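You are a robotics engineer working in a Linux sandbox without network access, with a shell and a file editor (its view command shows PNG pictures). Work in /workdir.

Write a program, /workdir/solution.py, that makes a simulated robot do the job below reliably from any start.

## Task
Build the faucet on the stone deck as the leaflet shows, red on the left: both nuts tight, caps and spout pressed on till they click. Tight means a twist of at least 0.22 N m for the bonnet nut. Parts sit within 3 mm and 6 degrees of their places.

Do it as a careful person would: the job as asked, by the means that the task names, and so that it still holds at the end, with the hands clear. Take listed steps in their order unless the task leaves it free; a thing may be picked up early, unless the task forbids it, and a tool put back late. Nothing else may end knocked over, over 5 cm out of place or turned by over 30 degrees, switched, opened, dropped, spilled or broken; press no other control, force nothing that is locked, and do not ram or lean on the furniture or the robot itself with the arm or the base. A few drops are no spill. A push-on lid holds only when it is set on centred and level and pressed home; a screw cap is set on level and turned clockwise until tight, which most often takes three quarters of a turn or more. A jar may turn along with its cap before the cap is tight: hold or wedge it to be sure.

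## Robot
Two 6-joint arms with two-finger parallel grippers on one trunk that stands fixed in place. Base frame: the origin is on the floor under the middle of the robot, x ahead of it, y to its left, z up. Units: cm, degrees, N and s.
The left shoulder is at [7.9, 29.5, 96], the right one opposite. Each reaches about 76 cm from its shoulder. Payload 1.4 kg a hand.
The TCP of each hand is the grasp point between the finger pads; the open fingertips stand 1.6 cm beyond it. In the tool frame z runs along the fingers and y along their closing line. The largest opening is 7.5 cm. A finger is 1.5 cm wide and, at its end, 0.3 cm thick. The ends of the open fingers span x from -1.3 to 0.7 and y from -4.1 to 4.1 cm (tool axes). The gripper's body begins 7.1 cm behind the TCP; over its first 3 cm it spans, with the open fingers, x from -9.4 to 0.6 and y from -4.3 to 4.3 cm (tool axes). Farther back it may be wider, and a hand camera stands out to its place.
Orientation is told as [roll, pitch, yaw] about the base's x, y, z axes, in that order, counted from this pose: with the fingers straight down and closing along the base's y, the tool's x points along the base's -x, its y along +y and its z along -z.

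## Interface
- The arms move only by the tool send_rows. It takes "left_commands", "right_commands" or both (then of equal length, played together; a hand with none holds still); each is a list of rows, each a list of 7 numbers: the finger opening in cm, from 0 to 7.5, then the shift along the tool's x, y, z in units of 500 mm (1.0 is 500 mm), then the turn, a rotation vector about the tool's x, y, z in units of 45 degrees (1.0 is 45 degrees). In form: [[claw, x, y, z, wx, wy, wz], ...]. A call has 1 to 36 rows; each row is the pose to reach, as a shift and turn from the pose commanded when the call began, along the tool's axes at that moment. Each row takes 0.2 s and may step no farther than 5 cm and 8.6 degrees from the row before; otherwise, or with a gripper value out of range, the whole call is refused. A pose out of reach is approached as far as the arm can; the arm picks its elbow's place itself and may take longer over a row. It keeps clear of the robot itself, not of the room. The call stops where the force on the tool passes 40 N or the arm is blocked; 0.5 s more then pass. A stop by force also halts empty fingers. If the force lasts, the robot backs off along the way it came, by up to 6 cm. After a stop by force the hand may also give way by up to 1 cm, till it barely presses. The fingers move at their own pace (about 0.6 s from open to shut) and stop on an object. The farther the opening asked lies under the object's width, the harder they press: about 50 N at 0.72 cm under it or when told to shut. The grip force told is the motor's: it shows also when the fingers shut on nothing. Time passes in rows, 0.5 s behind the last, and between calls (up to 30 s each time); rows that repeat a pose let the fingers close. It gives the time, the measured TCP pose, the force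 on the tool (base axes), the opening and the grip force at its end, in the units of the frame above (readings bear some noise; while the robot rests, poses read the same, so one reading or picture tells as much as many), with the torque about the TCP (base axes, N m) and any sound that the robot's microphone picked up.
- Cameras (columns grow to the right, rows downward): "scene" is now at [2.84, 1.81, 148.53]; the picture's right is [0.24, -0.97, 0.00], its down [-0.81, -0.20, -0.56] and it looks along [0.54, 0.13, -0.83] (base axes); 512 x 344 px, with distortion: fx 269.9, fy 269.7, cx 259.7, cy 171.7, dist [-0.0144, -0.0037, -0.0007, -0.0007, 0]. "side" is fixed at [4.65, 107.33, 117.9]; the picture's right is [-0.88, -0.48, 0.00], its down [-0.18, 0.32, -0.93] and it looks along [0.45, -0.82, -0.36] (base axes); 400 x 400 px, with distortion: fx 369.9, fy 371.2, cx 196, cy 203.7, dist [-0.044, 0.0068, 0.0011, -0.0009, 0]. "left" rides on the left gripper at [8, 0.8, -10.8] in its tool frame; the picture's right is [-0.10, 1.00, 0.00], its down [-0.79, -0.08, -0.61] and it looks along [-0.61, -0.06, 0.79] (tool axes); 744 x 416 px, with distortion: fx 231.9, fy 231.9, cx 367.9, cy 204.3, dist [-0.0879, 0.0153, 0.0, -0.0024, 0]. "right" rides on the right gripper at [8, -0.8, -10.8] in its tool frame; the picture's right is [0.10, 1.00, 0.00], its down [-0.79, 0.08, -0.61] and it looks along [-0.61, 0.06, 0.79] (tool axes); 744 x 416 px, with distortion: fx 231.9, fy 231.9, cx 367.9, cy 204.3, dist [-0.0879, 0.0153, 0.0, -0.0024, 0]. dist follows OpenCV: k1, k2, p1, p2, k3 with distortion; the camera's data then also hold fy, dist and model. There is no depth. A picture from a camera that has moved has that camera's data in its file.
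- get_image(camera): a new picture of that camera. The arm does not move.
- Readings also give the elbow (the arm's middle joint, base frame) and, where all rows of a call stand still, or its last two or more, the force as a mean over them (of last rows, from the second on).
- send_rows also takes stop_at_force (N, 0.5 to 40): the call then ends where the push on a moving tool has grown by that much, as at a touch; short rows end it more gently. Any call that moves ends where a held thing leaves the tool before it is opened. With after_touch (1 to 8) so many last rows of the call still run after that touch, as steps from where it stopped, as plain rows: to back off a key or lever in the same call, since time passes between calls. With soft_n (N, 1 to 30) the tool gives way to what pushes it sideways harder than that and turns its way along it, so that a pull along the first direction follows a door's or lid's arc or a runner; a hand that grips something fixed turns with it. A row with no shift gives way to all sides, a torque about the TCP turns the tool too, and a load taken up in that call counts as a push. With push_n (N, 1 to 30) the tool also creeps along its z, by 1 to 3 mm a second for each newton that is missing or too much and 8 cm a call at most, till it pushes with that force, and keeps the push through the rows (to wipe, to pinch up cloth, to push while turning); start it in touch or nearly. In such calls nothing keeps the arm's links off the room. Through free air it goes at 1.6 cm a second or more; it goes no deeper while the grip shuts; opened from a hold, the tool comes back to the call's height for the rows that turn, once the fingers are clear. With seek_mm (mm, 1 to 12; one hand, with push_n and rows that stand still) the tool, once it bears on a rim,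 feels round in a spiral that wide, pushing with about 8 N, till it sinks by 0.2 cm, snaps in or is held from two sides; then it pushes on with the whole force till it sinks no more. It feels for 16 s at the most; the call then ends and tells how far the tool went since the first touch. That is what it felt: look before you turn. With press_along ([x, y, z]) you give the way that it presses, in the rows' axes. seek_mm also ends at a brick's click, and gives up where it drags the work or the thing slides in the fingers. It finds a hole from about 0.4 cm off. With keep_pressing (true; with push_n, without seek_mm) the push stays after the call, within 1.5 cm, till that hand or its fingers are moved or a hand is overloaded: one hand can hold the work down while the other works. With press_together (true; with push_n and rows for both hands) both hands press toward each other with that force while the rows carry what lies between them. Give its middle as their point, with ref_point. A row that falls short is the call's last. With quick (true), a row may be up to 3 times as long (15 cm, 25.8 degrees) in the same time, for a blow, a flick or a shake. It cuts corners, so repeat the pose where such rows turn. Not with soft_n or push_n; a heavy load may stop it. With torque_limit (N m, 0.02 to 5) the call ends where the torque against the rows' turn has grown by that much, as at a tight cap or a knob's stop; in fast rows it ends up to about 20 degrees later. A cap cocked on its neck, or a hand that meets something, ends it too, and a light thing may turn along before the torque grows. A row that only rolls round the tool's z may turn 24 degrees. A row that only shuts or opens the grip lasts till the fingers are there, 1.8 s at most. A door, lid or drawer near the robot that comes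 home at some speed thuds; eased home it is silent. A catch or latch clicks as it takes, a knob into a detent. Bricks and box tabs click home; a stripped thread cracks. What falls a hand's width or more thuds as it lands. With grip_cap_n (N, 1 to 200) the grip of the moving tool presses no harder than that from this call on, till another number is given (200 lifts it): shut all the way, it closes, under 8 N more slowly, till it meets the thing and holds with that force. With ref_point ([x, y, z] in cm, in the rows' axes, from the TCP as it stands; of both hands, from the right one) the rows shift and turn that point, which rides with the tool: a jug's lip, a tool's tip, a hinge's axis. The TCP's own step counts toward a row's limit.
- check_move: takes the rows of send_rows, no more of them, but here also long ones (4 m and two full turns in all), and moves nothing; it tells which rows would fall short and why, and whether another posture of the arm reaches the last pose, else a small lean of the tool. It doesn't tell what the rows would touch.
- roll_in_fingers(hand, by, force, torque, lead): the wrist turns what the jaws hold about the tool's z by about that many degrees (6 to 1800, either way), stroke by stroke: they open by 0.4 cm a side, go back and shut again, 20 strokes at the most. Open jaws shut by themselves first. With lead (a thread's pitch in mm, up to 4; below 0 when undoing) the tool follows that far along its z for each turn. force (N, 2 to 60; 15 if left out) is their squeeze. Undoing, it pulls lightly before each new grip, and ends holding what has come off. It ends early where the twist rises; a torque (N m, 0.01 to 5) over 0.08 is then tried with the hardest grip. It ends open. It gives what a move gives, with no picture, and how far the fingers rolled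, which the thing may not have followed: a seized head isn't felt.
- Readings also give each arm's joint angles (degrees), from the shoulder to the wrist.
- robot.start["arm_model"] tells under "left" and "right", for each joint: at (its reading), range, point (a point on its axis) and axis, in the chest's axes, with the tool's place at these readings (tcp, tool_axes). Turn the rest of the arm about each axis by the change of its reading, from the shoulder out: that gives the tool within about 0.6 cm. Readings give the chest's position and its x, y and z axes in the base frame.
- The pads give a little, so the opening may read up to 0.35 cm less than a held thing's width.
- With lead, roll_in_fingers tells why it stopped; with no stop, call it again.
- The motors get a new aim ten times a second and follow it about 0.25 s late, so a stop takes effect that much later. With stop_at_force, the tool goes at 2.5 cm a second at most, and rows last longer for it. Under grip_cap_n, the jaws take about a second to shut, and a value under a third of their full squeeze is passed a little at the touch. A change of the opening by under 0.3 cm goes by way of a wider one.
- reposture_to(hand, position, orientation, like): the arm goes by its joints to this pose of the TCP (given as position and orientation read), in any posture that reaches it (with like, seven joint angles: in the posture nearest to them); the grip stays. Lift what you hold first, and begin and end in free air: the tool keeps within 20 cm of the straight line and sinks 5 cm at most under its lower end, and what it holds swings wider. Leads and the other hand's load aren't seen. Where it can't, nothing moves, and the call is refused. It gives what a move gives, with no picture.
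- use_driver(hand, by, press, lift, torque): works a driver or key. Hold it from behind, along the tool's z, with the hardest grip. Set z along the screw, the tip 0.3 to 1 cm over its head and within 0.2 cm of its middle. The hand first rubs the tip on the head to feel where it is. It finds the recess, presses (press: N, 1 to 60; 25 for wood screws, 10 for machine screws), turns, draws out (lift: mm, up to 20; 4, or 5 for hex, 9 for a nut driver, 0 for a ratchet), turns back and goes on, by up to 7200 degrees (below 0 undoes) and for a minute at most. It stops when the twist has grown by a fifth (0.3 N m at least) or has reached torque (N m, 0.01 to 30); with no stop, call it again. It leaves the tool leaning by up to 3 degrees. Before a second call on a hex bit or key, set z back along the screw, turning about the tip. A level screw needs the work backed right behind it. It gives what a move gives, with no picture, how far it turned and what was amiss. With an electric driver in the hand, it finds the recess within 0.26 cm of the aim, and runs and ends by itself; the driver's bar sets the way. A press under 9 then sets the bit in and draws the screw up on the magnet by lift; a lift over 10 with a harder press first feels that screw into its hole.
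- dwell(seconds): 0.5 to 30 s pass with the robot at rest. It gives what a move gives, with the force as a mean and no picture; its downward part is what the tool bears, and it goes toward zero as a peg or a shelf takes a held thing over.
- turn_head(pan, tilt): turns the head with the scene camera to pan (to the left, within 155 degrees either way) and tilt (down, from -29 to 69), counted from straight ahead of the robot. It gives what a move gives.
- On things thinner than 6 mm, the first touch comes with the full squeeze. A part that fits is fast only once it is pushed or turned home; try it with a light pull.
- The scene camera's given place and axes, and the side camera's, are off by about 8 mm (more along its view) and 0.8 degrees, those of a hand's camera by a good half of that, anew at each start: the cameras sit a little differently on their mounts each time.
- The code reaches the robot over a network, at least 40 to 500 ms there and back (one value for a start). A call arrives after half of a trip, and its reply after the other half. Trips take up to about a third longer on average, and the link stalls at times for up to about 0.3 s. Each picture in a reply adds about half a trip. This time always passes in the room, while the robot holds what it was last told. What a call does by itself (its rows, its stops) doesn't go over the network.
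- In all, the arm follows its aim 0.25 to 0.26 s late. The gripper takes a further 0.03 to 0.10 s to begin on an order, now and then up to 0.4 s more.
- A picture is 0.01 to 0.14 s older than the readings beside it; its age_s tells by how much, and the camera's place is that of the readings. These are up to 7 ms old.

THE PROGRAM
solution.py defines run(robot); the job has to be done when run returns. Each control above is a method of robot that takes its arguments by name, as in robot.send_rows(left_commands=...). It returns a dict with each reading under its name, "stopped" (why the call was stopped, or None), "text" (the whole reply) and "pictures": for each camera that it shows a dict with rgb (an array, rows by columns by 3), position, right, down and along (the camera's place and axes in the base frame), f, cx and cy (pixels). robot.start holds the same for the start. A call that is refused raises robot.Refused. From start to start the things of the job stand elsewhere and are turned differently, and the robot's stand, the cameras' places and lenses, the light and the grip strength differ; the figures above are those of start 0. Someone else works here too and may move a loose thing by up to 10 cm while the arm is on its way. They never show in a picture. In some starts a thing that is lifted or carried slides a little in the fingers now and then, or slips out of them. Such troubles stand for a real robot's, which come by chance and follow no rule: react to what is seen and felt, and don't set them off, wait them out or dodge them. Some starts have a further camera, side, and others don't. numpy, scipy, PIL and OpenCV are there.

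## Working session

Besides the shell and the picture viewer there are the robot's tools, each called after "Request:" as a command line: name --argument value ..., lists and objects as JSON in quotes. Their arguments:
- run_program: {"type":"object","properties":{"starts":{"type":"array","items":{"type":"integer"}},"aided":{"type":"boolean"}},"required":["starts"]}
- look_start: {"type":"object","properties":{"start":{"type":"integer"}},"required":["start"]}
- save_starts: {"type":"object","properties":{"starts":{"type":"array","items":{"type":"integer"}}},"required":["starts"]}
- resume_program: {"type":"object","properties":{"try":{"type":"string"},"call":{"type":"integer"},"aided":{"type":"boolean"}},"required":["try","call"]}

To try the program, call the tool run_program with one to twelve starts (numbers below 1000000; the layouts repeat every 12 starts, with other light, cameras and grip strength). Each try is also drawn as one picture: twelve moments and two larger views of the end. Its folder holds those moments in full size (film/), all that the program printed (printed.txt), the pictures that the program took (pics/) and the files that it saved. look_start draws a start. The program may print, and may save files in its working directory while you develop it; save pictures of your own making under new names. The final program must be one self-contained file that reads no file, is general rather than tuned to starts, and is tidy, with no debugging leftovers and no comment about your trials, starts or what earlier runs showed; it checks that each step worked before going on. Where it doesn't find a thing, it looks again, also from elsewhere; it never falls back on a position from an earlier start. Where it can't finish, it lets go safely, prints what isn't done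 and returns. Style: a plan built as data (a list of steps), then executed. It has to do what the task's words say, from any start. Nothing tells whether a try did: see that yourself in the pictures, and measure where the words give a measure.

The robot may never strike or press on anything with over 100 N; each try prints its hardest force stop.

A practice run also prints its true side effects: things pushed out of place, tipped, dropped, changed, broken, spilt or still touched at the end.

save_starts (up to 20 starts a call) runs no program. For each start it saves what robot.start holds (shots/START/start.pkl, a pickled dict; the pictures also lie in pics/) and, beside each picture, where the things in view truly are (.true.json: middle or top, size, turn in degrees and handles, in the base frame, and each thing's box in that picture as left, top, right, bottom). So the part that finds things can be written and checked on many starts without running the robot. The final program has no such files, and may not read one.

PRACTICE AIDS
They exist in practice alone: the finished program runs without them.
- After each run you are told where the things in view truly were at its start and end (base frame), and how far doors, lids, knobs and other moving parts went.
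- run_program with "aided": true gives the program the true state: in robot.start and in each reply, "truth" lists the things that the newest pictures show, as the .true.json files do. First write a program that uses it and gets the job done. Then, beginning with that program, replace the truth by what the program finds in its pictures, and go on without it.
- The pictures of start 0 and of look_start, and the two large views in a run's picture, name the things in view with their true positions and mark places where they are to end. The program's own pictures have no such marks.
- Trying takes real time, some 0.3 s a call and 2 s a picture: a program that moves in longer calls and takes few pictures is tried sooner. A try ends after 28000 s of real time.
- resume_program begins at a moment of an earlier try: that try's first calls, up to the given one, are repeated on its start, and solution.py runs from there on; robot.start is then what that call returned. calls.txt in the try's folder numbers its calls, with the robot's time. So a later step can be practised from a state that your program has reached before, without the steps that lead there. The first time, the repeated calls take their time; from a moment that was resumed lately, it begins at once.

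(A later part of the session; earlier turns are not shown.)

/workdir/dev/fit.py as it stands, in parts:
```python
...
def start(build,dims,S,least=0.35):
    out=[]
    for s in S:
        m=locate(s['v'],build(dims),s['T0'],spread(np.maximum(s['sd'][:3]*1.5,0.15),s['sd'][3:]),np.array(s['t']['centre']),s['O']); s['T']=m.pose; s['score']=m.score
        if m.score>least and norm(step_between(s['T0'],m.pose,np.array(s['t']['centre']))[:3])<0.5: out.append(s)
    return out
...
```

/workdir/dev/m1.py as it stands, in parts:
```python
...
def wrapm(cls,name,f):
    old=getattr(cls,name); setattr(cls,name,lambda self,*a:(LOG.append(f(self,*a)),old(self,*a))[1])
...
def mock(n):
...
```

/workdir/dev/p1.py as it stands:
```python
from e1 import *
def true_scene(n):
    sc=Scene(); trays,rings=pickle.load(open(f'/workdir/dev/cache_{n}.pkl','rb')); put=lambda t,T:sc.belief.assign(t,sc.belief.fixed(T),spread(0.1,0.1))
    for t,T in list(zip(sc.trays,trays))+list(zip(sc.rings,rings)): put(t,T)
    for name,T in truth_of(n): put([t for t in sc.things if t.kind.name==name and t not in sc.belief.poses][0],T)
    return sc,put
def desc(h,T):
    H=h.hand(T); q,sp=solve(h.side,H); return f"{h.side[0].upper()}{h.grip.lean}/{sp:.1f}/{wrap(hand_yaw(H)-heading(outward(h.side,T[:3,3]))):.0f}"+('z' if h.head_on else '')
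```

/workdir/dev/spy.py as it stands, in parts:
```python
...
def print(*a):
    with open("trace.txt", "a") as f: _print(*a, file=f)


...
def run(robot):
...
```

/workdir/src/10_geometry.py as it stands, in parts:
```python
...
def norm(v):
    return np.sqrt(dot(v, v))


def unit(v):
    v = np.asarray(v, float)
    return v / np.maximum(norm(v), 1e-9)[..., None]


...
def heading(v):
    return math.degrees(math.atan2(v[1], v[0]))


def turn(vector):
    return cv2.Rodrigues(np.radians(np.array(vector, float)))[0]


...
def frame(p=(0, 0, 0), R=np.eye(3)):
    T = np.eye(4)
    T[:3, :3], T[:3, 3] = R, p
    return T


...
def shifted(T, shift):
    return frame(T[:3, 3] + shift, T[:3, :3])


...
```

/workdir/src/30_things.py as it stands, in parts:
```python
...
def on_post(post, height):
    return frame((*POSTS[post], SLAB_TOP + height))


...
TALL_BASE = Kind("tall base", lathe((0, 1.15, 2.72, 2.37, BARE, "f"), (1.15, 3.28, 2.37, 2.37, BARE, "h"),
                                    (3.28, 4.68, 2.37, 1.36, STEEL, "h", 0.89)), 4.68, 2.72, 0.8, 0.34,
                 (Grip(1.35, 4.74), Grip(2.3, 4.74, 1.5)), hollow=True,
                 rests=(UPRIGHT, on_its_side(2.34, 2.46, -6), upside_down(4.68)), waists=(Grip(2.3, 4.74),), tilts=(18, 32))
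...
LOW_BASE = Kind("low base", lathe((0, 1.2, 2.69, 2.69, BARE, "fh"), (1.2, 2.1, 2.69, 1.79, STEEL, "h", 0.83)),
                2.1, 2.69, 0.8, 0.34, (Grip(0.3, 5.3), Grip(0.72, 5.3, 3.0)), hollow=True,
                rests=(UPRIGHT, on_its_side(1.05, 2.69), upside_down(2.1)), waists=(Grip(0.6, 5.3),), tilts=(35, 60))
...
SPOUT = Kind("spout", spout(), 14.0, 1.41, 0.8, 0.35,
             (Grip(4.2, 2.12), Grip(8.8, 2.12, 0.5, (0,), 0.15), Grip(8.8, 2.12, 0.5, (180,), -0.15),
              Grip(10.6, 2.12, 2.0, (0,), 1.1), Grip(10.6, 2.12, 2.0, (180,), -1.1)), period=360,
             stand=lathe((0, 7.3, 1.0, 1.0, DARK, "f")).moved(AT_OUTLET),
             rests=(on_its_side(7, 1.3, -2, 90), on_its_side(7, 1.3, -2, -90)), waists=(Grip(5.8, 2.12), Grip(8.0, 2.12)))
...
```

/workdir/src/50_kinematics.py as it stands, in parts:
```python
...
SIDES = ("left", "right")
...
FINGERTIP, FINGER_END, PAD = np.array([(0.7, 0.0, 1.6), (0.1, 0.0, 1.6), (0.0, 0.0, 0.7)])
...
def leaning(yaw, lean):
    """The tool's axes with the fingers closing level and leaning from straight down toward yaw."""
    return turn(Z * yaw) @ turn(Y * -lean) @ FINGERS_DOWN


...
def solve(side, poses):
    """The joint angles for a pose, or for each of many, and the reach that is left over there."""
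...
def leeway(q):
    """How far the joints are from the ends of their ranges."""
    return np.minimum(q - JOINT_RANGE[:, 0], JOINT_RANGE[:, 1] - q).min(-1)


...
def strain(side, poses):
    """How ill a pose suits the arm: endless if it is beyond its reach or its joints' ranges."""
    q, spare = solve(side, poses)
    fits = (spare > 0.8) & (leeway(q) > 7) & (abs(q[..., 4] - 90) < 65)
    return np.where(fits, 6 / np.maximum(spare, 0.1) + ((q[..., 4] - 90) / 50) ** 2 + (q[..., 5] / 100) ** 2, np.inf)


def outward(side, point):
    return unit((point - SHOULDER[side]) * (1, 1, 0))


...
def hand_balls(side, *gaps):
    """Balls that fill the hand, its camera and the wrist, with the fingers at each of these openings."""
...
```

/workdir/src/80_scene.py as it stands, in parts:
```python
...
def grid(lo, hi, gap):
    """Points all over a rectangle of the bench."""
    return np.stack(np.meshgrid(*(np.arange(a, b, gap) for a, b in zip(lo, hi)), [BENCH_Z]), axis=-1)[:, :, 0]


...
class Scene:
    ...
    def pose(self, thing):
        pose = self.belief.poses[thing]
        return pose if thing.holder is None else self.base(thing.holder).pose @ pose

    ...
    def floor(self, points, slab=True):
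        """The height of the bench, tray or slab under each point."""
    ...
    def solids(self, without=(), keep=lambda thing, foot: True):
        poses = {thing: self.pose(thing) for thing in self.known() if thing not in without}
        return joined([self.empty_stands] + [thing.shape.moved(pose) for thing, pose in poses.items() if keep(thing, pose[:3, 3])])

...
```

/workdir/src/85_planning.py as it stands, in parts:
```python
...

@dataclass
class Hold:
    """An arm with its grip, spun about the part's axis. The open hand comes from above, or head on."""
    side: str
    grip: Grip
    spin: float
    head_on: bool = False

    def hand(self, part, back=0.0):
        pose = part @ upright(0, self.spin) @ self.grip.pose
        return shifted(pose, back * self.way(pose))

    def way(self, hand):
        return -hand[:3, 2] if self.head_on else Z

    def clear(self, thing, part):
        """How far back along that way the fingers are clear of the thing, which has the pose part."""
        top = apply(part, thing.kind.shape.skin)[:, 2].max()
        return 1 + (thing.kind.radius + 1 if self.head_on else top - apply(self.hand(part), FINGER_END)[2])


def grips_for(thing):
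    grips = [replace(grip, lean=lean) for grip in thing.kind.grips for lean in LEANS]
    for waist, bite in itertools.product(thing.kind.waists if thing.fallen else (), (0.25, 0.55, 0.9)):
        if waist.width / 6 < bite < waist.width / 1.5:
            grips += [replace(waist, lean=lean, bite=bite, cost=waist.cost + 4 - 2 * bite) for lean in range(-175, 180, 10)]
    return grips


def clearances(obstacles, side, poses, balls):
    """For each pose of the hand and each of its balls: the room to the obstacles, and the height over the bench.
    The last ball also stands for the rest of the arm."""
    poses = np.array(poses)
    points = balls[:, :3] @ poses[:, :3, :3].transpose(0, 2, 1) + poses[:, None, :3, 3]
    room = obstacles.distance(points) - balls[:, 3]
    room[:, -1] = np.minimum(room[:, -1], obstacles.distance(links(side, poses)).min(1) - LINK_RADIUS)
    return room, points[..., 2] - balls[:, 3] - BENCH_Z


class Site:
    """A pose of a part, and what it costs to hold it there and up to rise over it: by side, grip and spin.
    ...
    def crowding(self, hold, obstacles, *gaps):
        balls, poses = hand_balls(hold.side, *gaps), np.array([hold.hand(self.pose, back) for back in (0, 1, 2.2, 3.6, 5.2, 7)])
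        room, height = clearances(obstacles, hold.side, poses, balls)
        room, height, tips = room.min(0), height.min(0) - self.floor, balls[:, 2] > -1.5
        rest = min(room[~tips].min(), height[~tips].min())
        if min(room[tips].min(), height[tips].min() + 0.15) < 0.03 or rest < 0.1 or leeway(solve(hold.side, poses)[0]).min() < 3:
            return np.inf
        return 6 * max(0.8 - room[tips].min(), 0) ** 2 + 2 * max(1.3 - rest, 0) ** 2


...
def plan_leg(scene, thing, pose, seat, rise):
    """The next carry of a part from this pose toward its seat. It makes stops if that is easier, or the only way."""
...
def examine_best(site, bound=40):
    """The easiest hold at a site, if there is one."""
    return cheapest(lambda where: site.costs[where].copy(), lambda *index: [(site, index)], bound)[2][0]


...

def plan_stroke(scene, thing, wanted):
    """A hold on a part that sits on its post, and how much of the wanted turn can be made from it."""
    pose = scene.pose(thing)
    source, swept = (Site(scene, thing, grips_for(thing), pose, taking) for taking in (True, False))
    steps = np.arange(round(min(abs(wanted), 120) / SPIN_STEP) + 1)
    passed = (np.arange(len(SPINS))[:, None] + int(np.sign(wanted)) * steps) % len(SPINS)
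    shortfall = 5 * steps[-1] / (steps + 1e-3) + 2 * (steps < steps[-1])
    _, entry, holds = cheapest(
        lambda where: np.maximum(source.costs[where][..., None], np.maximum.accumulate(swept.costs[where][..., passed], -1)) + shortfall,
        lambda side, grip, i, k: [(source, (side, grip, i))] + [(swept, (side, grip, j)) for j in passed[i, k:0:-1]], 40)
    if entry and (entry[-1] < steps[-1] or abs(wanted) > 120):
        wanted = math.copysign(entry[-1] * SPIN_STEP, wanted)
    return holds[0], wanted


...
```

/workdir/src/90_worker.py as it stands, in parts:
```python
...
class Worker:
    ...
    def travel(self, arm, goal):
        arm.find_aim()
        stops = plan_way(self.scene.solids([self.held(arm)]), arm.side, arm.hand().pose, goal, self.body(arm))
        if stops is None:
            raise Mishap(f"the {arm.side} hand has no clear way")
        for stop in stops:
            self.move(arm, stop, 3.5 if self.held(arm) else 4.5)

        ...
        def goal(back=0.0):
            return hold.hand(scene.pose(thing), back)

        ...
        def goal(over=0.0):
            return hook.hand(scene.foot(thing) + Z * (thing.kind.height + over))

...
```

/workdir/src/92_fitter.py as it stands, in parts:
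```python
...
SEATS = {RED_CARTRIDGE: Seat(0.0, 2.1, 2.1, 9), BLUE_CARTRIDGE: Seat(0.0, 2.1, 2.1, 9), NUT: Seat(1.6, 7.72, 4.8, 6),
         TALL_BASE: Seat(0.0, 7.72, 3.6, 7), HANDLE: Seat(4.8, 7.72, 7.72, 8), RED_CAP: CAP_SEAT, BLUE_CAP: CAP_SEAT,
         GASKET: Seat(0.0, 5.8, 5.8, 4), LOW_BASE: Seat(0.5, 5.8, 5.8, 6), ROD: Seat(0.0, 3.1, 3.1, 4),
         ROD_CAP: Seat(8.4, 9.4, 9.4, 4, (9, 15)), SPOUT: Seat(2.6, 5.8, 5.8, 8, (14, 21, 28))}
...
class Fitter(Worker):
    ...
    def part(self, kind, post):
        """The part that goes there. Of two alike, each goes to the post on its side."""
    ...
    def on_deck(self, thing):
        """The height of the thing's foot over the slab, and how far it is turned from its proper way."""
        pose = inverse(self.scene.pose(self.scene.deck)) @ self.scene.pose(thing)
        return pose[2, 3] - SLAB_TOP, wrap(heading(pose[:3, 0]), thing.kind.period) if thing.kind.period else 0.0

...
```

View /workdir/shots/1/pics/000_scene.png

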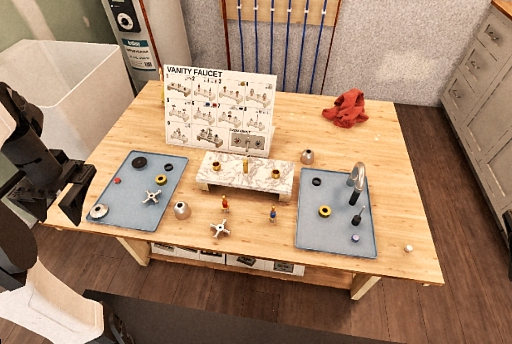

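```bash
cd /workdir && grep -n "def grid" -A6 src/*.py && grep -n "def room" -A8 src/80_scene.py && grep -n "def floor" -A12 src/80_scene.py && python3 - <<'E'
p='src/85_planning.py'; s=open(p).read()
a=s.index('@dataclass\nclass Hook'); b=s.index('def plan_stroke')
new='''@dataclass
class Hook:
    """Shut fingertips, turned on edge, that reach into the top of a part."""
    side: str
    lean: float
    roll: float
    aside: float

    def hand(self, top):
        out = outward(self.side, top)
        R = leaning(heading(out) + self.aside, self.lean) @ turn(Z * self.roll)
        return frame(top + 0.4 * out - R @ FINGER_END, R)


def plan_drag(scene, thing, seat, rise):
    """A hook, and the easiest slide with it that takes a part to where it can be gripped."""
    def path(slide):
        return np.linspace(0 * Z, slide, math.ceil(norm(slide)) + 1)

    def cost_of(hook, slide):
        poses = np.array([shifted(hook.hand(top), step) for step in (Z * 2, *path(slide)[::2], slide)])
        room = np.minimum(*clearances(others, hook.side, poses, hand_balls(hook.side, 0.0))).min()
        return strain(hook.side, poses).max() + (2 * max(1.5 - room, 0) ** 2 if room > 0.2 else np.inf)

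    foot, others, best = scene.foot(thing), scene.solids([thing]), (40, None, None)
    top, least_room = foot + Z * thing.kind.height, min(thing.kind.radius + 0.4, scene.room(foot, others) - 0.1)
    hooks = [Hook(*choice) for choice in itertools.product(SIDES, (40, 48, 56, 61, 65, 68), (90, -90), (0, -7, 7, -14, 14))]
    hooks = sorted(hooks, key=lambda hook: cost_of(hook, 0 * Z))[:24]
    ends = [(Site(scene, thing, grips_for(thing), frame(foot + slide), True), slide)
            for slide in grid((-15, -24), (0, 24), 1.0).reshape(-1, 3) * (1, 1, 0)
            if norm(slide) > 2 and not np.ptp(scene.floor(foot + path(slide))) and scene.room(foot + path(slide), others).min() > least_room]
    for site, slide in sorted(ends, key=lambda end: end[0].costs.min() + norm(end[1]) / 4):
        if examine_best(site, best[0] - norm(slide) / 4 - cost_of(hooks[0], 0 * Z)):
            hook = min(hooks, key=lambda hook: cost_of(hook, slide))
            cost = site.costs.min() + norm(slide) / 4 + cost_of(hook, slide)
            if cost < best[0] and plan_leg(scene, thing, site.pose, seat, rise):
                best = cost, hook, slide + 0.5 * unit(slide)
    return best[1:]


'''
open(p,'w').write(s[:a]+new+s[b:])
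E
cd dev; cat > h5.py <<'E'
from p1 import *
def dbg(n,kind,post):
    sc,put=true_scene(n); th=max([t for t in sc.parts if t.kind is kind],key=lambda t:sc.foot(t)[0]); t0=time.process_time()
    seat=sc.pose(sc.deck)@on_post(post,SEATS[kind].height); hook,slide=plan_drag(sc,th,seat,SEATS[kind].entry+1); print(n,hook,slide,time.process_time()-t0)
    if hook:
        leg=plan_leg(sc,th,shifted(sc.pose(th),slide-0.5*unit(slide)),seat,SEATS[kind].entry+1); print(leg.cost,desc(leg.take,shifted(sc.pose(th),slide-0.5*unit(slide))),leg.stop and leg.stop.put.pose[:3,3])
dbg(11,LOW_BASE,'shank'); dbg(1,TALL_BASE,'cold');dbg(11,TALL_BASE,'cold')
E
timeout 500 python3 h5.py
```

```text
src/80_scene.py:41:def grid(lo, hi, gap):
src/80_scene.py-42-    """Points all over a rectangle of the bench."""
src/80_scene.py-43-    return np.stack(np.meshgrid(*(np.arange(a, b, gap) for a, b in zip(lo, hi)), [BENCH_Z]), axis=-1)[:, :, 0]
src/80_scene.py-44-
src/80_scene.py-45-
src/80_scene.py-46-WORK_AREA = (20, -60), (86, 84)
src/80_scene.py-47-
104:    def room(self, feet, others):
105-        """How much free space there is round things that stand at these feet."""
106-        rooms = [np.min([shape.distance(feet + Z * height) for height in (0.3, 2.0, 5.0)], axis=0)
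107-                 for shape in (Shape(others.cones), others)]
108-        return np.where(feet[..., 2] > BENCH_Z + SLAB_TOP / 2, *rooms)
109-
110-    def solids(self, without=(), keep=lambda thing, foot: True):
111-        poses = {thing: self.pose(thing) for thing in self.known() if thing not in without}
112-        return joined([self.empty_stands] + [thing.shape.moved(pose) for thing, pose in poses.items() if keep(thing, pose[:3, 3])])
95:    def floor(self, points, slab=True):
96-        """The height of the bench, tray or slab under each point."""
97-        heights = np.full(np.shape(points)[:-1], BENCH_Z)
98-        for thing in self.known(self.trays + [self.deck] * slab):
99-            half, top = (SLAB_HALF, SLAB_TOP) if thing is self.deck else (TRAY_HALF, TRAY_FLOOR)
100-            within = (abs(apply(inverse(self.pose(thing)), points)[..., :2]) < half).all(-1)
101-            heights = np.where(within, BENCH_Z + top, heights)
102-        return heights
103-
104-    def room(self, feet, others):
105-        """How much free space there is round things that stand at these feet."""
106-        rooms = [np.min([shape.distance(feet + Z * height) for height in (0.3, 2.0, 5.0)], axis=0)
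107-                 for shape in (Shape(others.cones), others)]
--
226:    def floor_for(self, thing, points):
227-        return BENCH_Z if thing.kind.large else self.floor(points)
228-
229-    def is_free(self, thing, pose):
230-        """Whether nothing else is known to be there."""
231-        if thing.kind is TRAY:
232-            return all(norm(self.foot(tray) - pose[:3, 3]) > 20 for tray in self.known(self.trays))
233-        if thing.lying:
234-            return np.mean(self.solids().distance(apply(pose, thing.shape.skin)) < 0.02) < 0.25
235-        others = self.solids(keep=lambda other, _: other.kind is not TRAY)
236-        return self.room((pose @ inverse(thing.rest))[:3, 3], others) > 0.6 * thing.kind.radius
237-
238-    def resting(self, thing, shift):
11 Hook(side='left', lean=61, roll=-90, aside=7) [ -2.07 -15.5    0.  ] 6.547055038
13.773216304004382 L52/0.9/3 None
1 Hook(side='right', lean=61, roll=90, aside=-14) [-2.28 -3.42  0.  ] 14.916840282000003
12.499787863769793 R60/1.7/-1 None
11 Hook(side='left', lean=40, roll=-90, aside=0) [-1.03 16.5   0.  ] 112.427798036
6.896881689095825 L45/3.4/-14 None
```

```bash
cd /workdir && python3 - <<'E'
p='src/85_planning.py'; s=open(p).read()
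a=s.index('    foot, others, best = scene.foot(thing)'); b=s.index('def plan_stroke')
new='''    def options():
        for site, slide in sorted(ends, key=lambda end: end[0].costs.min() + norm(end[1]) / 4):
            if examine_best(site, 20):
                hook = min(hooks, key=lambda hook: cost_of(hook, slide))
                if cost_of(hook, slide) < np.inf and plan_leg(scene, thing, site.pose, seat, rise):
                    yield site.costs.min() + norm(slide) / 4 + cost_of(hook, slide), hook, slide + 0.5 * unit(slide)

    foot, others = scene.foot(thing), scene.solids([thing])
    top, least_room = foot + Z * thing.kind.height, min(thing.kind.radius + 0.4, scene.room(foot, others) - 0.1)
    hooks = [Hook(*choice) for choice in itertools.product(SIDES, (40, 48, 56, 61, 65, 68), (90, -90), (0, -7, 7, -14, 14))]
    hooks = sorted(hooks, key=lambda hook: cost_of(hook, 0 * Z))[:20]
    ends = [(Site(scene, thing, grips_for(thing), frame(foot + slide), True), slide)
            for slide in grid((-15, -24), (0, 24), 1.0).reshape(-1, 3) * (1, 1, 0)
            if norm(slide) > 2 and not np.ptp(scene.floor(foot + path(slide))) and scene.room(foot + path(slide), others).min() > least_room]
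    return min(itertools.islice(options(), 6), key=lambda option: option[0], default=(None, None, None))[1:]


'''
open(p,'w').write(s[:a]+new+s[b:])
E
cd dev; timeout 500 python3 h5.py
cat > h6.py <<'E'
from m1 import *
import e1
G=Worker.travel.__globals__; old=G['plan_way']
def pw(obst,side,start,goal,balls):
    r=old(obst,side,start,goal,balls)
    if r is None:
        print(side,'start',start[:3,3].round(1),solve(side,start)[0].round(),solve(side,start)[1].round(1),'goal',goal[:3,3].round(1),solve(side,goal)[0].round(),solve(side,goal)[1].round(1))
        room,h=clearances(obst,side,[start,goal],balls); print(room.min(1),balls[room.argmin(1)],h.min(1)); pickle.dump((obst,side,start,goal,balls),open('/tmp/pw.pkl','wb')); sys.exit()
    return r
G['plan_way']=pw
wrapm(Worker,'approach',lambda w,t,h:print(t.kind.name,desc(h,w.scene.pose(t)),h,w.on_deck(t)) if t.kind is SPOUT else '')
mock(5)
E
timeout 300 python3 h6.py
```

```text
11 Hook(side='left', lean=61, roll=-90, aside=7) [ -2.07 -15.5    0.  ] 5.269946674000001
13.773216304004382 L52/0.9/3 None
1 Hook(side='right', lean=61, roll=90, aside=-14) [-2.28 -3.42  0.  ] 12.178930922
12.499787863769793 R60/1.7/-1 None
11 Hook(side='left', lean=40, roll=-90, aside=0) [-1.03 16.5   0.  ] 102.569524708
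6.896881689095825 L45/3.4/-14 None
spout R78/19.6/-15 Hold(side='right', grip=Grip(tip=10.6, width=2.12, cost=2.0, spins=(0,), short=1.1, lean=78, bite=0.0), spin=np.float64(0.0), head_on=False) (np.float64(-6.199999999999994), 119.0)
spout L36/9.5/51 Hold(side='left', grip=Grip(tip=8.8, width=2.12, cost=0.5, spins=(0,), short=0.15, lean=36, bite=0.0), spin=np.float64(0.0), head_on=False) (np.float64(2.687999999999997), 165.0)
spout L41/5.9/81 Hold(side='left', grip=Grip(tip=4.2, width=2.12, cost=0.0, spins=(), short=0.0, lean=41, bite=0.0), spin=np.float64(150.0), head_on=False) (np.float64(2.644), 44.99999999999997)
left start [ 51.   26.1 100.6] [ -3.  37.  50.  84.  55. -75.] 2.6 goal [ 20.9  28.4 102. ] [ 35. -20. 116. 101. 128. 115.] 19.0
[ 3.39 19.93] [[ 0.54 -2.07  1.35  0.12]
 [ 0.54  2.07  1.35  0.12]] [25.07 26.48]
```

```bash
cd /workdir && python3 - <<'E'
p='src/85_planning.py'; s=open(p).read()
old='''        if min(room[tips].min(), height[tips].min() + 0.15) < 0.03 or rest < 0.1 or leeway(solve(hold.side, poses)[0]).min() < 3:
            return np.inf
'''
new='''        clear = shifted(hold.hand(self.pose, hold.clear(self.thing, self.pose) + 2.5), -1.5 * outward(hold.side, self.pose[:3, 3]))
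        if min(room[tips].min(), height[tips].min() + 0.15) < 0.03 or rest < 0.1 or leeway(solve(hold.side, np.array([*poses, clear]))[0]).min() < 3:
            return np.inf
'''
assert old in s
open(p,'w').write(s.replace(old,new))
E
cd dev; cat > h7.py <<'E'
from p1 import *
import cProfile,pstats
sc,put=true_scene(11); kind=TALL_BASE; th=max([t for t in sc.parts if t.kind is kind],key=lambda t:sc.foot(t)[0])
seat=sc.pose(sc.deck)@on_post('cold',0); print(sc.foot(th))
cProfile.run('print(plan_drag(sc,th,seat,8.7))','/tmp/prof'); pstats.Stats('/tmp/prof').sort_stats('cumtime').print_stats(14)
E
(timeout 500 python3 h7.py | cut -c1-150 | grep -v '^$' > /tmp/m_a.txt & timeout 500 python3 m1.py 5 1 > /tmp/m_b.txt 2>&1; wait); cat /tmp/m_a.txt /tmp/m_b.txt
```

```text
[71.2  13.6  73.95]
(Hook(side='left', lean=40, roll=-90, aside=0), array([-1.03, 16.5 ,  0.  ]))
Wed Dec 23 21:31:16 2026    /tmp/prof
         6548343 function calls (6476353 primitive calls) in 110.462 seconds
   Ordered by: cumulative time
   List reduced from 241 to 14 due to restriction <14>
   ncalls  tottime  percall  cumtime  percall filename:lineno(function)
        1    0.000    0.000  110.482  110.482 {built-in method builtins.exec}
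        1    0.003    0.003  110.482  110.482 <string>:1(<module>)
        1    0.004    0.004  110.478  110.478 /workdir/src/85_planning.py:239(plan_drag)
  71982/3    0.040    0.000  109.573   36.524 {built-in method builtins.min}
        7    0.001    0.000  109.573   15.653 /workdir/src/85_planning.py:249(options)
      156    0.168    0.001  108.328    0.694 /workdir/src/85_planning.py:106(cheapest)
    14381    0.216    0.000  107.990    0.008 /workdir/src/85_planning.py:80(examine)
    14397    0.374    0.000  107.411    0.007 /workdir/src/85_planning.py:95(crowding)
    14649    4.374    0.000  104.060    0.007 /workdir/src/85_planning.py:42(clearances)
      118    0.000    0.000  103.040    0.873 /workdir/src/85_planning.py:220(examine_best)
    31302   77.451    0.002   96.145    0.003 /workdir/src/20_shapes.py:90(distance)
    30260   10.225    0.000   10.225    0.000 {method 'reduceat' of 'numpy.ufunc' objects}
        6    0.000    0.000    5.499    0.916 /workdir/src/85_planning.py:187(plan_leg)
        8    0.000    0.000    5.290    0.661 /workdir/src/85_planning.py:192(search)
5 calls 533 pics 126 t 1168 cpu 19 minspare 2.02 
1 calls 545 pics 126 t 1194 cpu 25 minspare 1.82 tb drag r65/90 [-2. -2.]; wrc relay(8)
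```

```bash
cd /workdir && sed -i 's/if examine_best(site, 20):/if examine_best(site, site.costs.min() + 6):/' src/85_planning.py && cd dev && timeout 500 python3 h5.py; cat e1.py
```

```text
11 None None 4.662880714
1 Hook(side='right', lean=61, roll=90, aside=-14) [-2.28 -3.42  0.  ] 12.493347129
12.499787863769793 R60/1.7/-1 None
11 Hook(side='left', lean=40, roll=-90, aside=0) [-1.03 16.5   0.  ] 143.17255569800002
6.896881689095825 L45/3.4/-14 None
from data import *
import lib
class FakeRobot:
    def __init__(s,start): s.start=pickle.load(open(f'/workdir/shots/{start}/start.pkl','rb'))
NAMES={'faucet deck':'deck','tall handle base':'tall base','spout gasket':'gasket','low spout base':'low base','gooseneck spout':'spout'}
def truth_of(start):
    out=[]
    for t in all_truth(start):
        T=upright((*t['centre'][:2],t['centre'][2]-HEIGHT[t['name']]/2),t['yaw']+90)
        out.append((NAMES.get(t['name'],t['name']),T@frame((4.05,0,0)) if 'goose' in t['name'] else T))
    return out
def setup(n,which=(1,2,6,7)):
    L=list(logs(f'013_start{n}')); sc=Scene(); rb=FakeRobot(n); arms={s:Arm(rb,sc.belief,s) for s in SIDES}
    head=Shot(View(L[0]['pic'])); sc.belief.assign('head',sc.belief.fixed(head.view.pose),spread((0.7,0.7,1.2),0.7,head.view.pose[:3,:3]))
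    shots=[Shot(View(L[i]['pic']),arms[L[i]['side']],L[i]['q'],L[i]['gap']) for i in which]
    return sc,head,shots,arms
def gauge(sc,n):
    tr=truth_of(n); A=[];B=[]
    for th in sc.known():
        c=[T for name,T in tr if name==th.kind.name]
        if c:
            p=sc.foot(th); T=min(c,key=lambda T:norm(T[:3,3]-p))
            if norm(T[:3,3]-p)<3.5: A.append(p);B.append(T[:3,3])
    A=np.array(A);B=np.array(B); w=np.ones(len(A))
    for _ in range(6):
        a=np.average(A,0,w);b=np.average(B,0,w); u=(A-a)[:,0]+1j*(A-a)[:,1]; v=(B-b)[:,0]+1j*(B-b)[:,1]; G=frame(b*(1,1,0))@upright((0,0,0),np.degrees(np.angle((w*v*u.conj()).sum())))@frame(-a*(1,1,0))
        w=1/(1+(norm(apply(G,A)-B)/0.25)**2)
    return G
def report(sc,n):
    tr=truth_of(n); out=[]; G=gauge(sc,n); es=[]
    for th in sc.things:
        if th not in sc.belief.poses: out.append(f'MISSING {th.kind.name}'); continue
        c=[T for name,T in tr if name==th.kind.name]
        if c:
            P=G@sc.pose(th); T=min(c,key=lambda T:norm(T[:3,3]-P[:3,3])); e=norm(T[:3,3]-P[:3,3]); dy=wrap(heading(P[:3,0])-heading(T[:3,0]),th.kind.period) if th.kind.period else 0; es.append(e)
            if e>0.5 or abs(dy)>4: out.append(f'{th.kind.name} {e:.2f}/{dy:.1f}')
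    return f'med {np.median(es):.2f} '+'; '.join(out)
def survey(n):
    sc,head,shots,arms=setup(n); t0=time.process_time()
    for s in shots: sc.calibrate(s)
    t1=time.process_time(); sc.find([sc.deck],[head]+shots)
    seen=[sc.observe(s,sc.deck) for s in shots]; t2=time.process_time()
    sc.find(sc.trays,[head]+shots); t3=time.process_time()
    sc.find(sc.parts+sc.rings,[head]+shots); t4=time.process_time()
    print(n,f'cpu {t1-t0:.1f} {t2-t1:.1f} {t3-t2:.1f} {t4-t3:.1f}',''.join('-' if s is None else 'FT'[int(s)] for s in seen),report(sc,n),flush=True)
    return sc,head,shots
if __name__=='__main__':
    for n in map(int,sys.argv[1:]): survey(n)
```

```bash
cd /workdir && cat src/80_scene.py
```

```text
# ----------------------------------------------------------------------------------------------
# The scene: where the things are, and how pictures tell it.
# ----------------------------------------------------------------------------------------------

class Thing:
    """Its pose in the belief is given from its holder: an arm, another thing, or (None) the floor.
    rest is its pose over the floor that it last rested on. Without one, it is as it was laid out."""

    def __init__(self, kind, rest=None):
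        self.kind, self.holder = kind, None
        self.rest, self.on_stand = (frame(Z * kind.raised), True) if rest is None else (rest, False)

    @property
    def shape(self):
        return self.kind.shape + self.kind.stand if self.on_stand else self.kind.shape

    @property
    def fallen(self):
        return self.rest[2, 2] < 0.9

    @property
    def lying(self):
        return abs(self.rest[2, 2]) < 0.9

    @property
    def fitted(self):
        return isinstance(self.holder, Thing)


@dataclass(eq=False)
class Shot:
    """A view with the arm that took it (None for the head), as that arm then stood."""
    view: View
    arm: Arm = None
    q: np.ndarray = None
    gap: float = 0.0


def grid(lo, hi, gap):
    """Points all over a rectangle of the bench."""
    return np.stack(np.meshgrid(*(np.arange(a, b, gap) for a, b in zip(lo, hi)), [BENCH_Z]), axis=-1)[:, :, 0]


WORK_AREA = (20, -60), (86, 84)


class Scene:
    def __init__(self):
        self.deck, self.trays, self.rings = Thing(DECK), [Thing(TRAY), Thing(TRAY)], [Thing(RING), Thing(RING)]
        self.parts = [Thing(kind) for kind in PARTS]
        self.things = [self.deck, *self.trays, *self.rings, *self.parts]
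        self.belief = Belief([(side, name) for side in SIDES for name in Arm.UNKNOWNS] + ["head", *self.things])
        self.empty_stands, self.last_seen, self.letdowns = Shape(), {}, []

    def known(self, things=None):
        return [thing for thing in (self.things if things is None else things) if thing in self.belief.poses]

    def base(self, holder):
        if holder is None:
            return self.belief.fixed(np.eye(4))
        return holder.hand() if isinstance(holder, Arm) else self.estimate(holder)

    def estimate(self, thing):
        return self.base(thing.holder) @ self.belief.frame(thing)

    def pose(self, thing):
        pose = self.belief.poses[thing]
        return pose if thing.holder is None else self.base(thing.holder).pose @ pose

    def foot(self, thing):
        return self.pose(thing)[:3, 3]

    def hand_over(self, thing, holder, noise):
        """From now on the thing moves with this holder."""
        self.belief.assign(thing, self.base(holder).inverse() @ self.estimate(thing), noise)
        thing.holder = holder

    def forget(self, thing):
        self.last_seen[thing] = self.foot(thing)
        thing.holder = None
        del self.belief.poses[thing]

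    def give_up(self, thing):
        """The thing is not where it was believed to be."""
        self.letdowns.append((thing.kind, self.pose(thing)))
        self.forget(thing)

    def distrust(self, kind, pose):
        """How often such a thing was sought in vain in this pose."""
        return sum(other is kind and norm((pose - tried)[:3, 3]) < 1 and pose[:3, 2] @ tried[:3, 2] > 0.8
                   for other, tried in self.letdowns)

    def floor(self, points, slab=True):
        """The height of the bench, tray or slab under each point."""
        heights = np.full(np.shape(points)[:-1], BENCH_Z)
        for thing in self.known(self.trays + [self.deck] * slab):
            half, top = (SLAB_HALF, SLAB_TOP) if thing is self.deck else (TRAY_HALF, TRAY_FLOOR)
            within = (abs(apply(inverse(self.pose(thing)), points)[..., :2]) < half).all(-1)
            heights = np.where(within, BENCH_Z + top, heights)
        return heights

    def room(self, feet, others):
        """How much free space there is round things that stand at these feet."""
        rooms = [np.min([shape.distance(feet + Z * height) for height in (0.3, 2.0, 5.0)], axis=0)
                 for shape in (Shape(others.cones), others)]
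        return np.where(feet[..., 2] > BENCH_Z + SLAB_TOP / 2, *rooms)

    def solids(self, without=(), keep=lambda thing, foot: True):
        poses = {thing: self.pose(thing) for thing in self.known() if thing not in without}
        return joined([self.empty_stands] + [thing.shape.moved(pose) for thing, pose in poses.items() if keep(thing, pose[:3, 3])])

    def camera(self, shot):
        """The shot's camera as now believed. The view is put there."""
        mount = self.belief.frame((shot.arm.side, "mount") if shot.arm else "head")
        camera = shot.arm.hand(shot.q) @ mount if shot.arm else mount
        shot.view.pose = camera.pose
        return camera

    def blind(self, shot):
        return (fingers(shot.gap) + PALM).moved(shot.arm.hand(shot.q).pose) if shot.arm else Shape()

    def screens(self, shot, point, without):
        """What may hide a thing at this point from the shot."""
        ray = point - shot.view.eye

        def in_the_way(thing, foot):
            along = np.clip((foot - shot.view.eye) @ ray / (ray @ ray), 0, 1)
            return thing is self.deck or thing.kind is not TRAY and (
                without is self.deck or norm(foot - shot.view.eye - along * ray) < 6 + thing.kind.height)

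        return self.blind(shot) + self.solids([without], in_the_way)

    def calibrate(self, shot):
        """The fingers' outline tells how the camera sits on the hand."""
        mount, view = self.belief.frame((shot.arm.side, "mount")), shot.view
        view.pose = mount.pose
        H = -mount.about(view.eye)
        before = H @ self.belief.cov @ H.T + spread(0.02, 0.05)
        match = locate(view, fingers(shot.gap), np.eye(4), before, view.eye)
        if match.score > 0.5:
            self.belief.learn(H, before, step_between(np.eye(4), match.pose, view.eye), match.spread)

    def match(self, shot, thing, estimate, extra=0.0, heeded=FAST_PAINTS):
        """Look for the thing near this estimate. Gives the match and what it would teach the belief."""
        camera, kind = self.camera(shot), thing.kind
        pivot = apply(estimate.pose, Z * kind.height / 2)
        H = estimate.about(pivot) - camera.about(pivot)
        ray = pivot - shot.view.eye
        shift, tilt = ((0.001, 0.001, 0.002), 0.1) if kind is DECK else ((0.002, 0.002, 0.012), 1.0)
        before = H @ self.belief.cov @ H.T + spread(np.array(shift) * norm(ray), tilt, turn_onto(Z, ray)) + extra
        match = locate(shot.view, thing.shape, estimate.pose, before, pivot, self.screens(shot, pivot, thing), heeded)
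        return match, (H, before, step_between(estimate.pose, match.pose, pivot), match.spread)

    def observe(self, shot, thing, upset=None):
        """Mend the belief from a shot. Tells whether the thing was there, or None if it is out of sight.
        upset is the covariance of a shift that the thing may or may not have made since it was last seen."""
        match, lesson = self.match(shot, thing, self.estimate(thing))
        if match.share < (0.12 if thing is self.deck else 0.25):
            return None
        least = thing.kind.faint * (0.8 if thing.holder else 1.0)
        if upset is not None and match.score < 1.8 * thing.kind.faint:
            self.belief.blur(thing, upset)
            other, other_lesson = self.match(shot, thing, self.estimate(thing))
            if other.score > max(match.score + 0.06, least):
                match, lesson = other, other_lesson
            else:
                self.belief.blur(thing, -upset)
        if match.score > least:
            self.belief.learn(*lesson)
        return match.score > least

    def pinch(self, thing, arm, pad):
        """The arm's fingers have shut on the thing at its point pad: that lies midway between them, and its axis along them."""
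        self.hand_over(thing, arm, spread((0.07, 0.3, 0.07), 1.5) + spread(0, (0, 0, 3), inverse(arm.hand().pose)[:3, :3]))
        held = self.belief.frame(thing)
        point, axis = apply(held.pose, pad), held.pose[:3, 2]
        H = np.array([held.about(point)[1], cross(axis, Y) @ held.about(point)[3:]])
        before = H @ self.belief.cov @ H.T + np.diag([0.02, 0.5]) ** 2
        self.belief.learn(H, before, -np.array([point[1], math.degrees(axis[1])]), np.zeros((2, 2)))

    def likeness(self, shot, thing, spots):
        """How much the shot looks like the thing resting at each spot, and at what yaw."""
        self.camera(shot)
        kind, long = thing.kind, thing.kind.large or thing.lying and thing.kind.height > 7
        view, middle = shot.view.halved() if long else shot.view, apply(thing.rest, Z * kind.height / 2)
        near = np.flatnonzero(view.shows(spots + middle) & (norm(spots - view.eye) < (62 if shot.arm else 150)))
        uv = view.project(spots[near] + middle)
        _, tiles = np.unique(uv // (20 if long else 40) @ (1, 1000), return_inverse=True)
        period = 360 if thing.lying else kind.period or 1
        yaws = np.arange(0, period, 5 if kind.large else 10 if long or kind is HANDLE else 30)
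        scores = np.zeros((len(spots), len(yaws)), np.float32)
        for inside in (tiles == tile for tile in range(tiles.max(initial=-1) + 1)):
            anchor = spots[near[inside]].mean(0)
            slides = uv[inside] - view.project(anchor + middle)
            reach = np.ceil(abs(slides).max(0)).astype(int) + 1
            for i, yaw in enumerate(yaws):
                sketch = Sketch(view, thing.shape.moved(upright(anchor, yaw) @ thing.rest))
                if len(sketch.points) < 8 or sketch.share < 0.5:
                    break
                table = cv2.GaussianBlur(sketch.scores(view, np.eye(4), reach), (0, 0), 0.6)
                scores[near[inside], i] = sample(table, (slides + reach)[None])[0]
                if scores[near[inside]].max() < 0.08:
                    break
        return scores.max(1), yaws[scores.argmax(1)]

    def suggestions(self, shots, thing, area, count):
        """The poses on the bench where the shots agree best that the thing rests."""
        kind = thing.kind
        spots = grid(*area, 0.7 if kind.large else 0.3)
        size, spots = spots.shape[:2], spots.reshape(-1, 3)
        spots[:, 2] = self.floor_for(thing, spots)
        scores, yaws = map(np.array, zip(*(self.likeness(shot, thing, spots) for shot in shots)))
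        nearby = np.array([cv2.dilate(score.reshape(size), np.ones((5, 5))).ravel() for score in scores])
        agreed, poses = nearby.max(0) * 0.3 + np.sort(nearby, axis=0)[-2:].mean(0) * 0.7, []
        while len(poses) < count and agreed.max() > 0.15:
            gaps = norm(spots - spots[agreed.argmax()])
            agreed[gaps < kind.radius + 1] = 0
            shot, i = np.unravel_index((scores * (gaps < 1.5)).argmax(), scores.shape)
            flips = [upright(spots[i], yaws[shot, i] + flip) @ thing.rest for flip in (0, 180)]
            if self.is_free(thing, flips[0]):
                poses += flips[:1 + (kind is DECK or thing.lying)]
        return poses

    def floor_for(self, thing, points):
        return BENCH_Z if thing.kind.large else self.floor(points)

    def is_free(self, thing, pose):
        """Whether nothing else is known to be there."""
        if thing.kind is TRAY:
            return all(norm(self.foot(tray) - pose[:3, 3]) > 20 for tray in self.known(self.trays))
        if thing.lying:
            return np.mean(self.solids().distance(apply(pose, thing.shape.skin)) < 0.02) < 0.25
        others = self.solids(keep=lambda other, _: other.kind is not TRAY)
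        return self.room((pose @ inverse(thing.rest))[:3, 3], others) > 0.6 * thing.kind.radius

    def resting(self, thing, shift):
        """How unsure the pose of a thing is that was found on the bench."""
        if thing.kind.large:
            return spread((shift, shift, 0.05), (0.15, 0.15, 5))
        if thing.lying:
            return spread((shift, shift, 0.2), (3, 3, 10))
        return spread((shift, shift, 0.12), (3, 3, 10) if thing.kind is HANDLE else (1, 1, 12))

    def weigh(self, thing, pose, shots):
        """How well the nearest shots bear out that the thing rests about there, and where just."""
        middle = apply(pose, Z * thing.kind.height / 2)
        ranges = {shot: norm(self.camera(shot).pose[:3, 3] - middle) for shot in shots}
        doubt, merits, weights = self.resting(thing, 0.8), [], []
        for shot in sorted(shots, key=ranges.get):
            if shot.view.shows(middle, 10) and len(merits) < 3:
                match, _ = self.match(shot, thing, self.belief.fixed(pose), doubt, PAINTS)
                if match.share > 0.4:
                    merits.append(match.score / thing.kind.plain)
                    weights.append(match.share ** 2 / ranges[shot] ** 3)
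                    if merits[-1] > 0.45:
                        pose, doubt = match.pose, match.spread + self.resting(thing, 0.2) * 0.3
        return np.average(merits, weights=weights) if merits else 0.0, pose

    def guises(self, thing):
        """The thing in each way that it may be resting now."""
        if thing not in self.last_seen:
            return [Thing(thing.kind)]
        on_stand = thing.on_stand and len(thing.kind.stand.cones) > 0
        return [Thing(thing.kind)] * on_stand + [Thing(thing.kind, rest) for rest in thing.kind.rests]

    def find(self, things, shots, area=WORK_AREA):
        """Look for things whose places are unknown. Tells whether all were found."""
        missing = {kind: [thing for thing in things if thing.kind is kind and thing not in self.belief.poses]
                   for kind in (thing.kind for thing in things)}
        offers = []
        for kind, alike in missing.items():
            for guise in max(map(self.guises, alike), key=len, default=()):
                for pose in self.suggestions(shots[:1] if kind.large else shots, guise, area, len(alike) + 2 + 5 * guise.lying):
                    merit, pose = self.weigh(guise, pose, shots)
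                    if merit > (0.45 if guise.fallen else 0.6):
                        offers.append((merit - 0.05 * guise.fallen - 0.2 * self.distrust(kind, pose), guise, pose))
        for _, guise, pose in sorted(offers, key=lambda offer: -offer[0]):
            if missing[guise.kind] and self.is_free(guise, pose):
                thing = missing[guise.kind].pop(0)
                thing.rest, thing.on_stand = guise.rest, guise.on_stand
                self.settle(thing, pose)
                for shot in shots:
                    self.observe(shot, thing)
        return not any(missing.values())

    def settle(self, thing, pose):
        """The thing rests on the floor, in about this pose."""
        under = pose @ inverse(thing.rest)
        spot = under[:3, 3] * (1, 1, 0)
        thing.holder, pose = None, upright(spot + Z * self.floor_for(thing, spot), heading(under[:3, 0])) @ thing.rest
        self.belief.assign(thing, self.belief.fixed(pose), self.resting(thing, 2.0 if thing is self.deck else 0.6))
```

```bash
cd /workdir && sed -i 's/if examine_best(site, site.costs.min() + 6):/if examine_best(site, 20):/' src/85_planning.py && cd dev && (timeout 560 python3 e1.py 0 1 2 3 4 5 > /tmp/m_a.txt 2>&1 & timeout 560 /usr/bin/time -f "%M kB" python3 e1.py 6 7 8 9 10 11 > /tmp/m_b.txt 2>&1; wait); cat /tmp/m_a.txt /tmp/m_b.txt
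```

```text
0 cpu 0.4 10.5 3.4 31.2 TTTT med 0.13 cross handle 1.97/0.8; cross handle 1.62/24.9
1 cpu 0.3 9.2 3.8 22.5 TTTT med 0.14 MISSING tall base
2 cpu 0.3 6.5 2.4 22.1 TTTT med 0.10 
3 cpu 0.2 5.1 1.6 20.9 TTTT med 0.17 MISSING cross handle
4 cpu 0.3 9.3 3.2 32.1 TTTT med 0.16 MISSING cross handle; white rod cap 0.50/0.0
5 cpu 0.3 8.5 2.9 28.7 TTTT med 0.13 MISSING cross handle
timeout: failed to run command ‘/usr/bin/time’: No such file or directory
```

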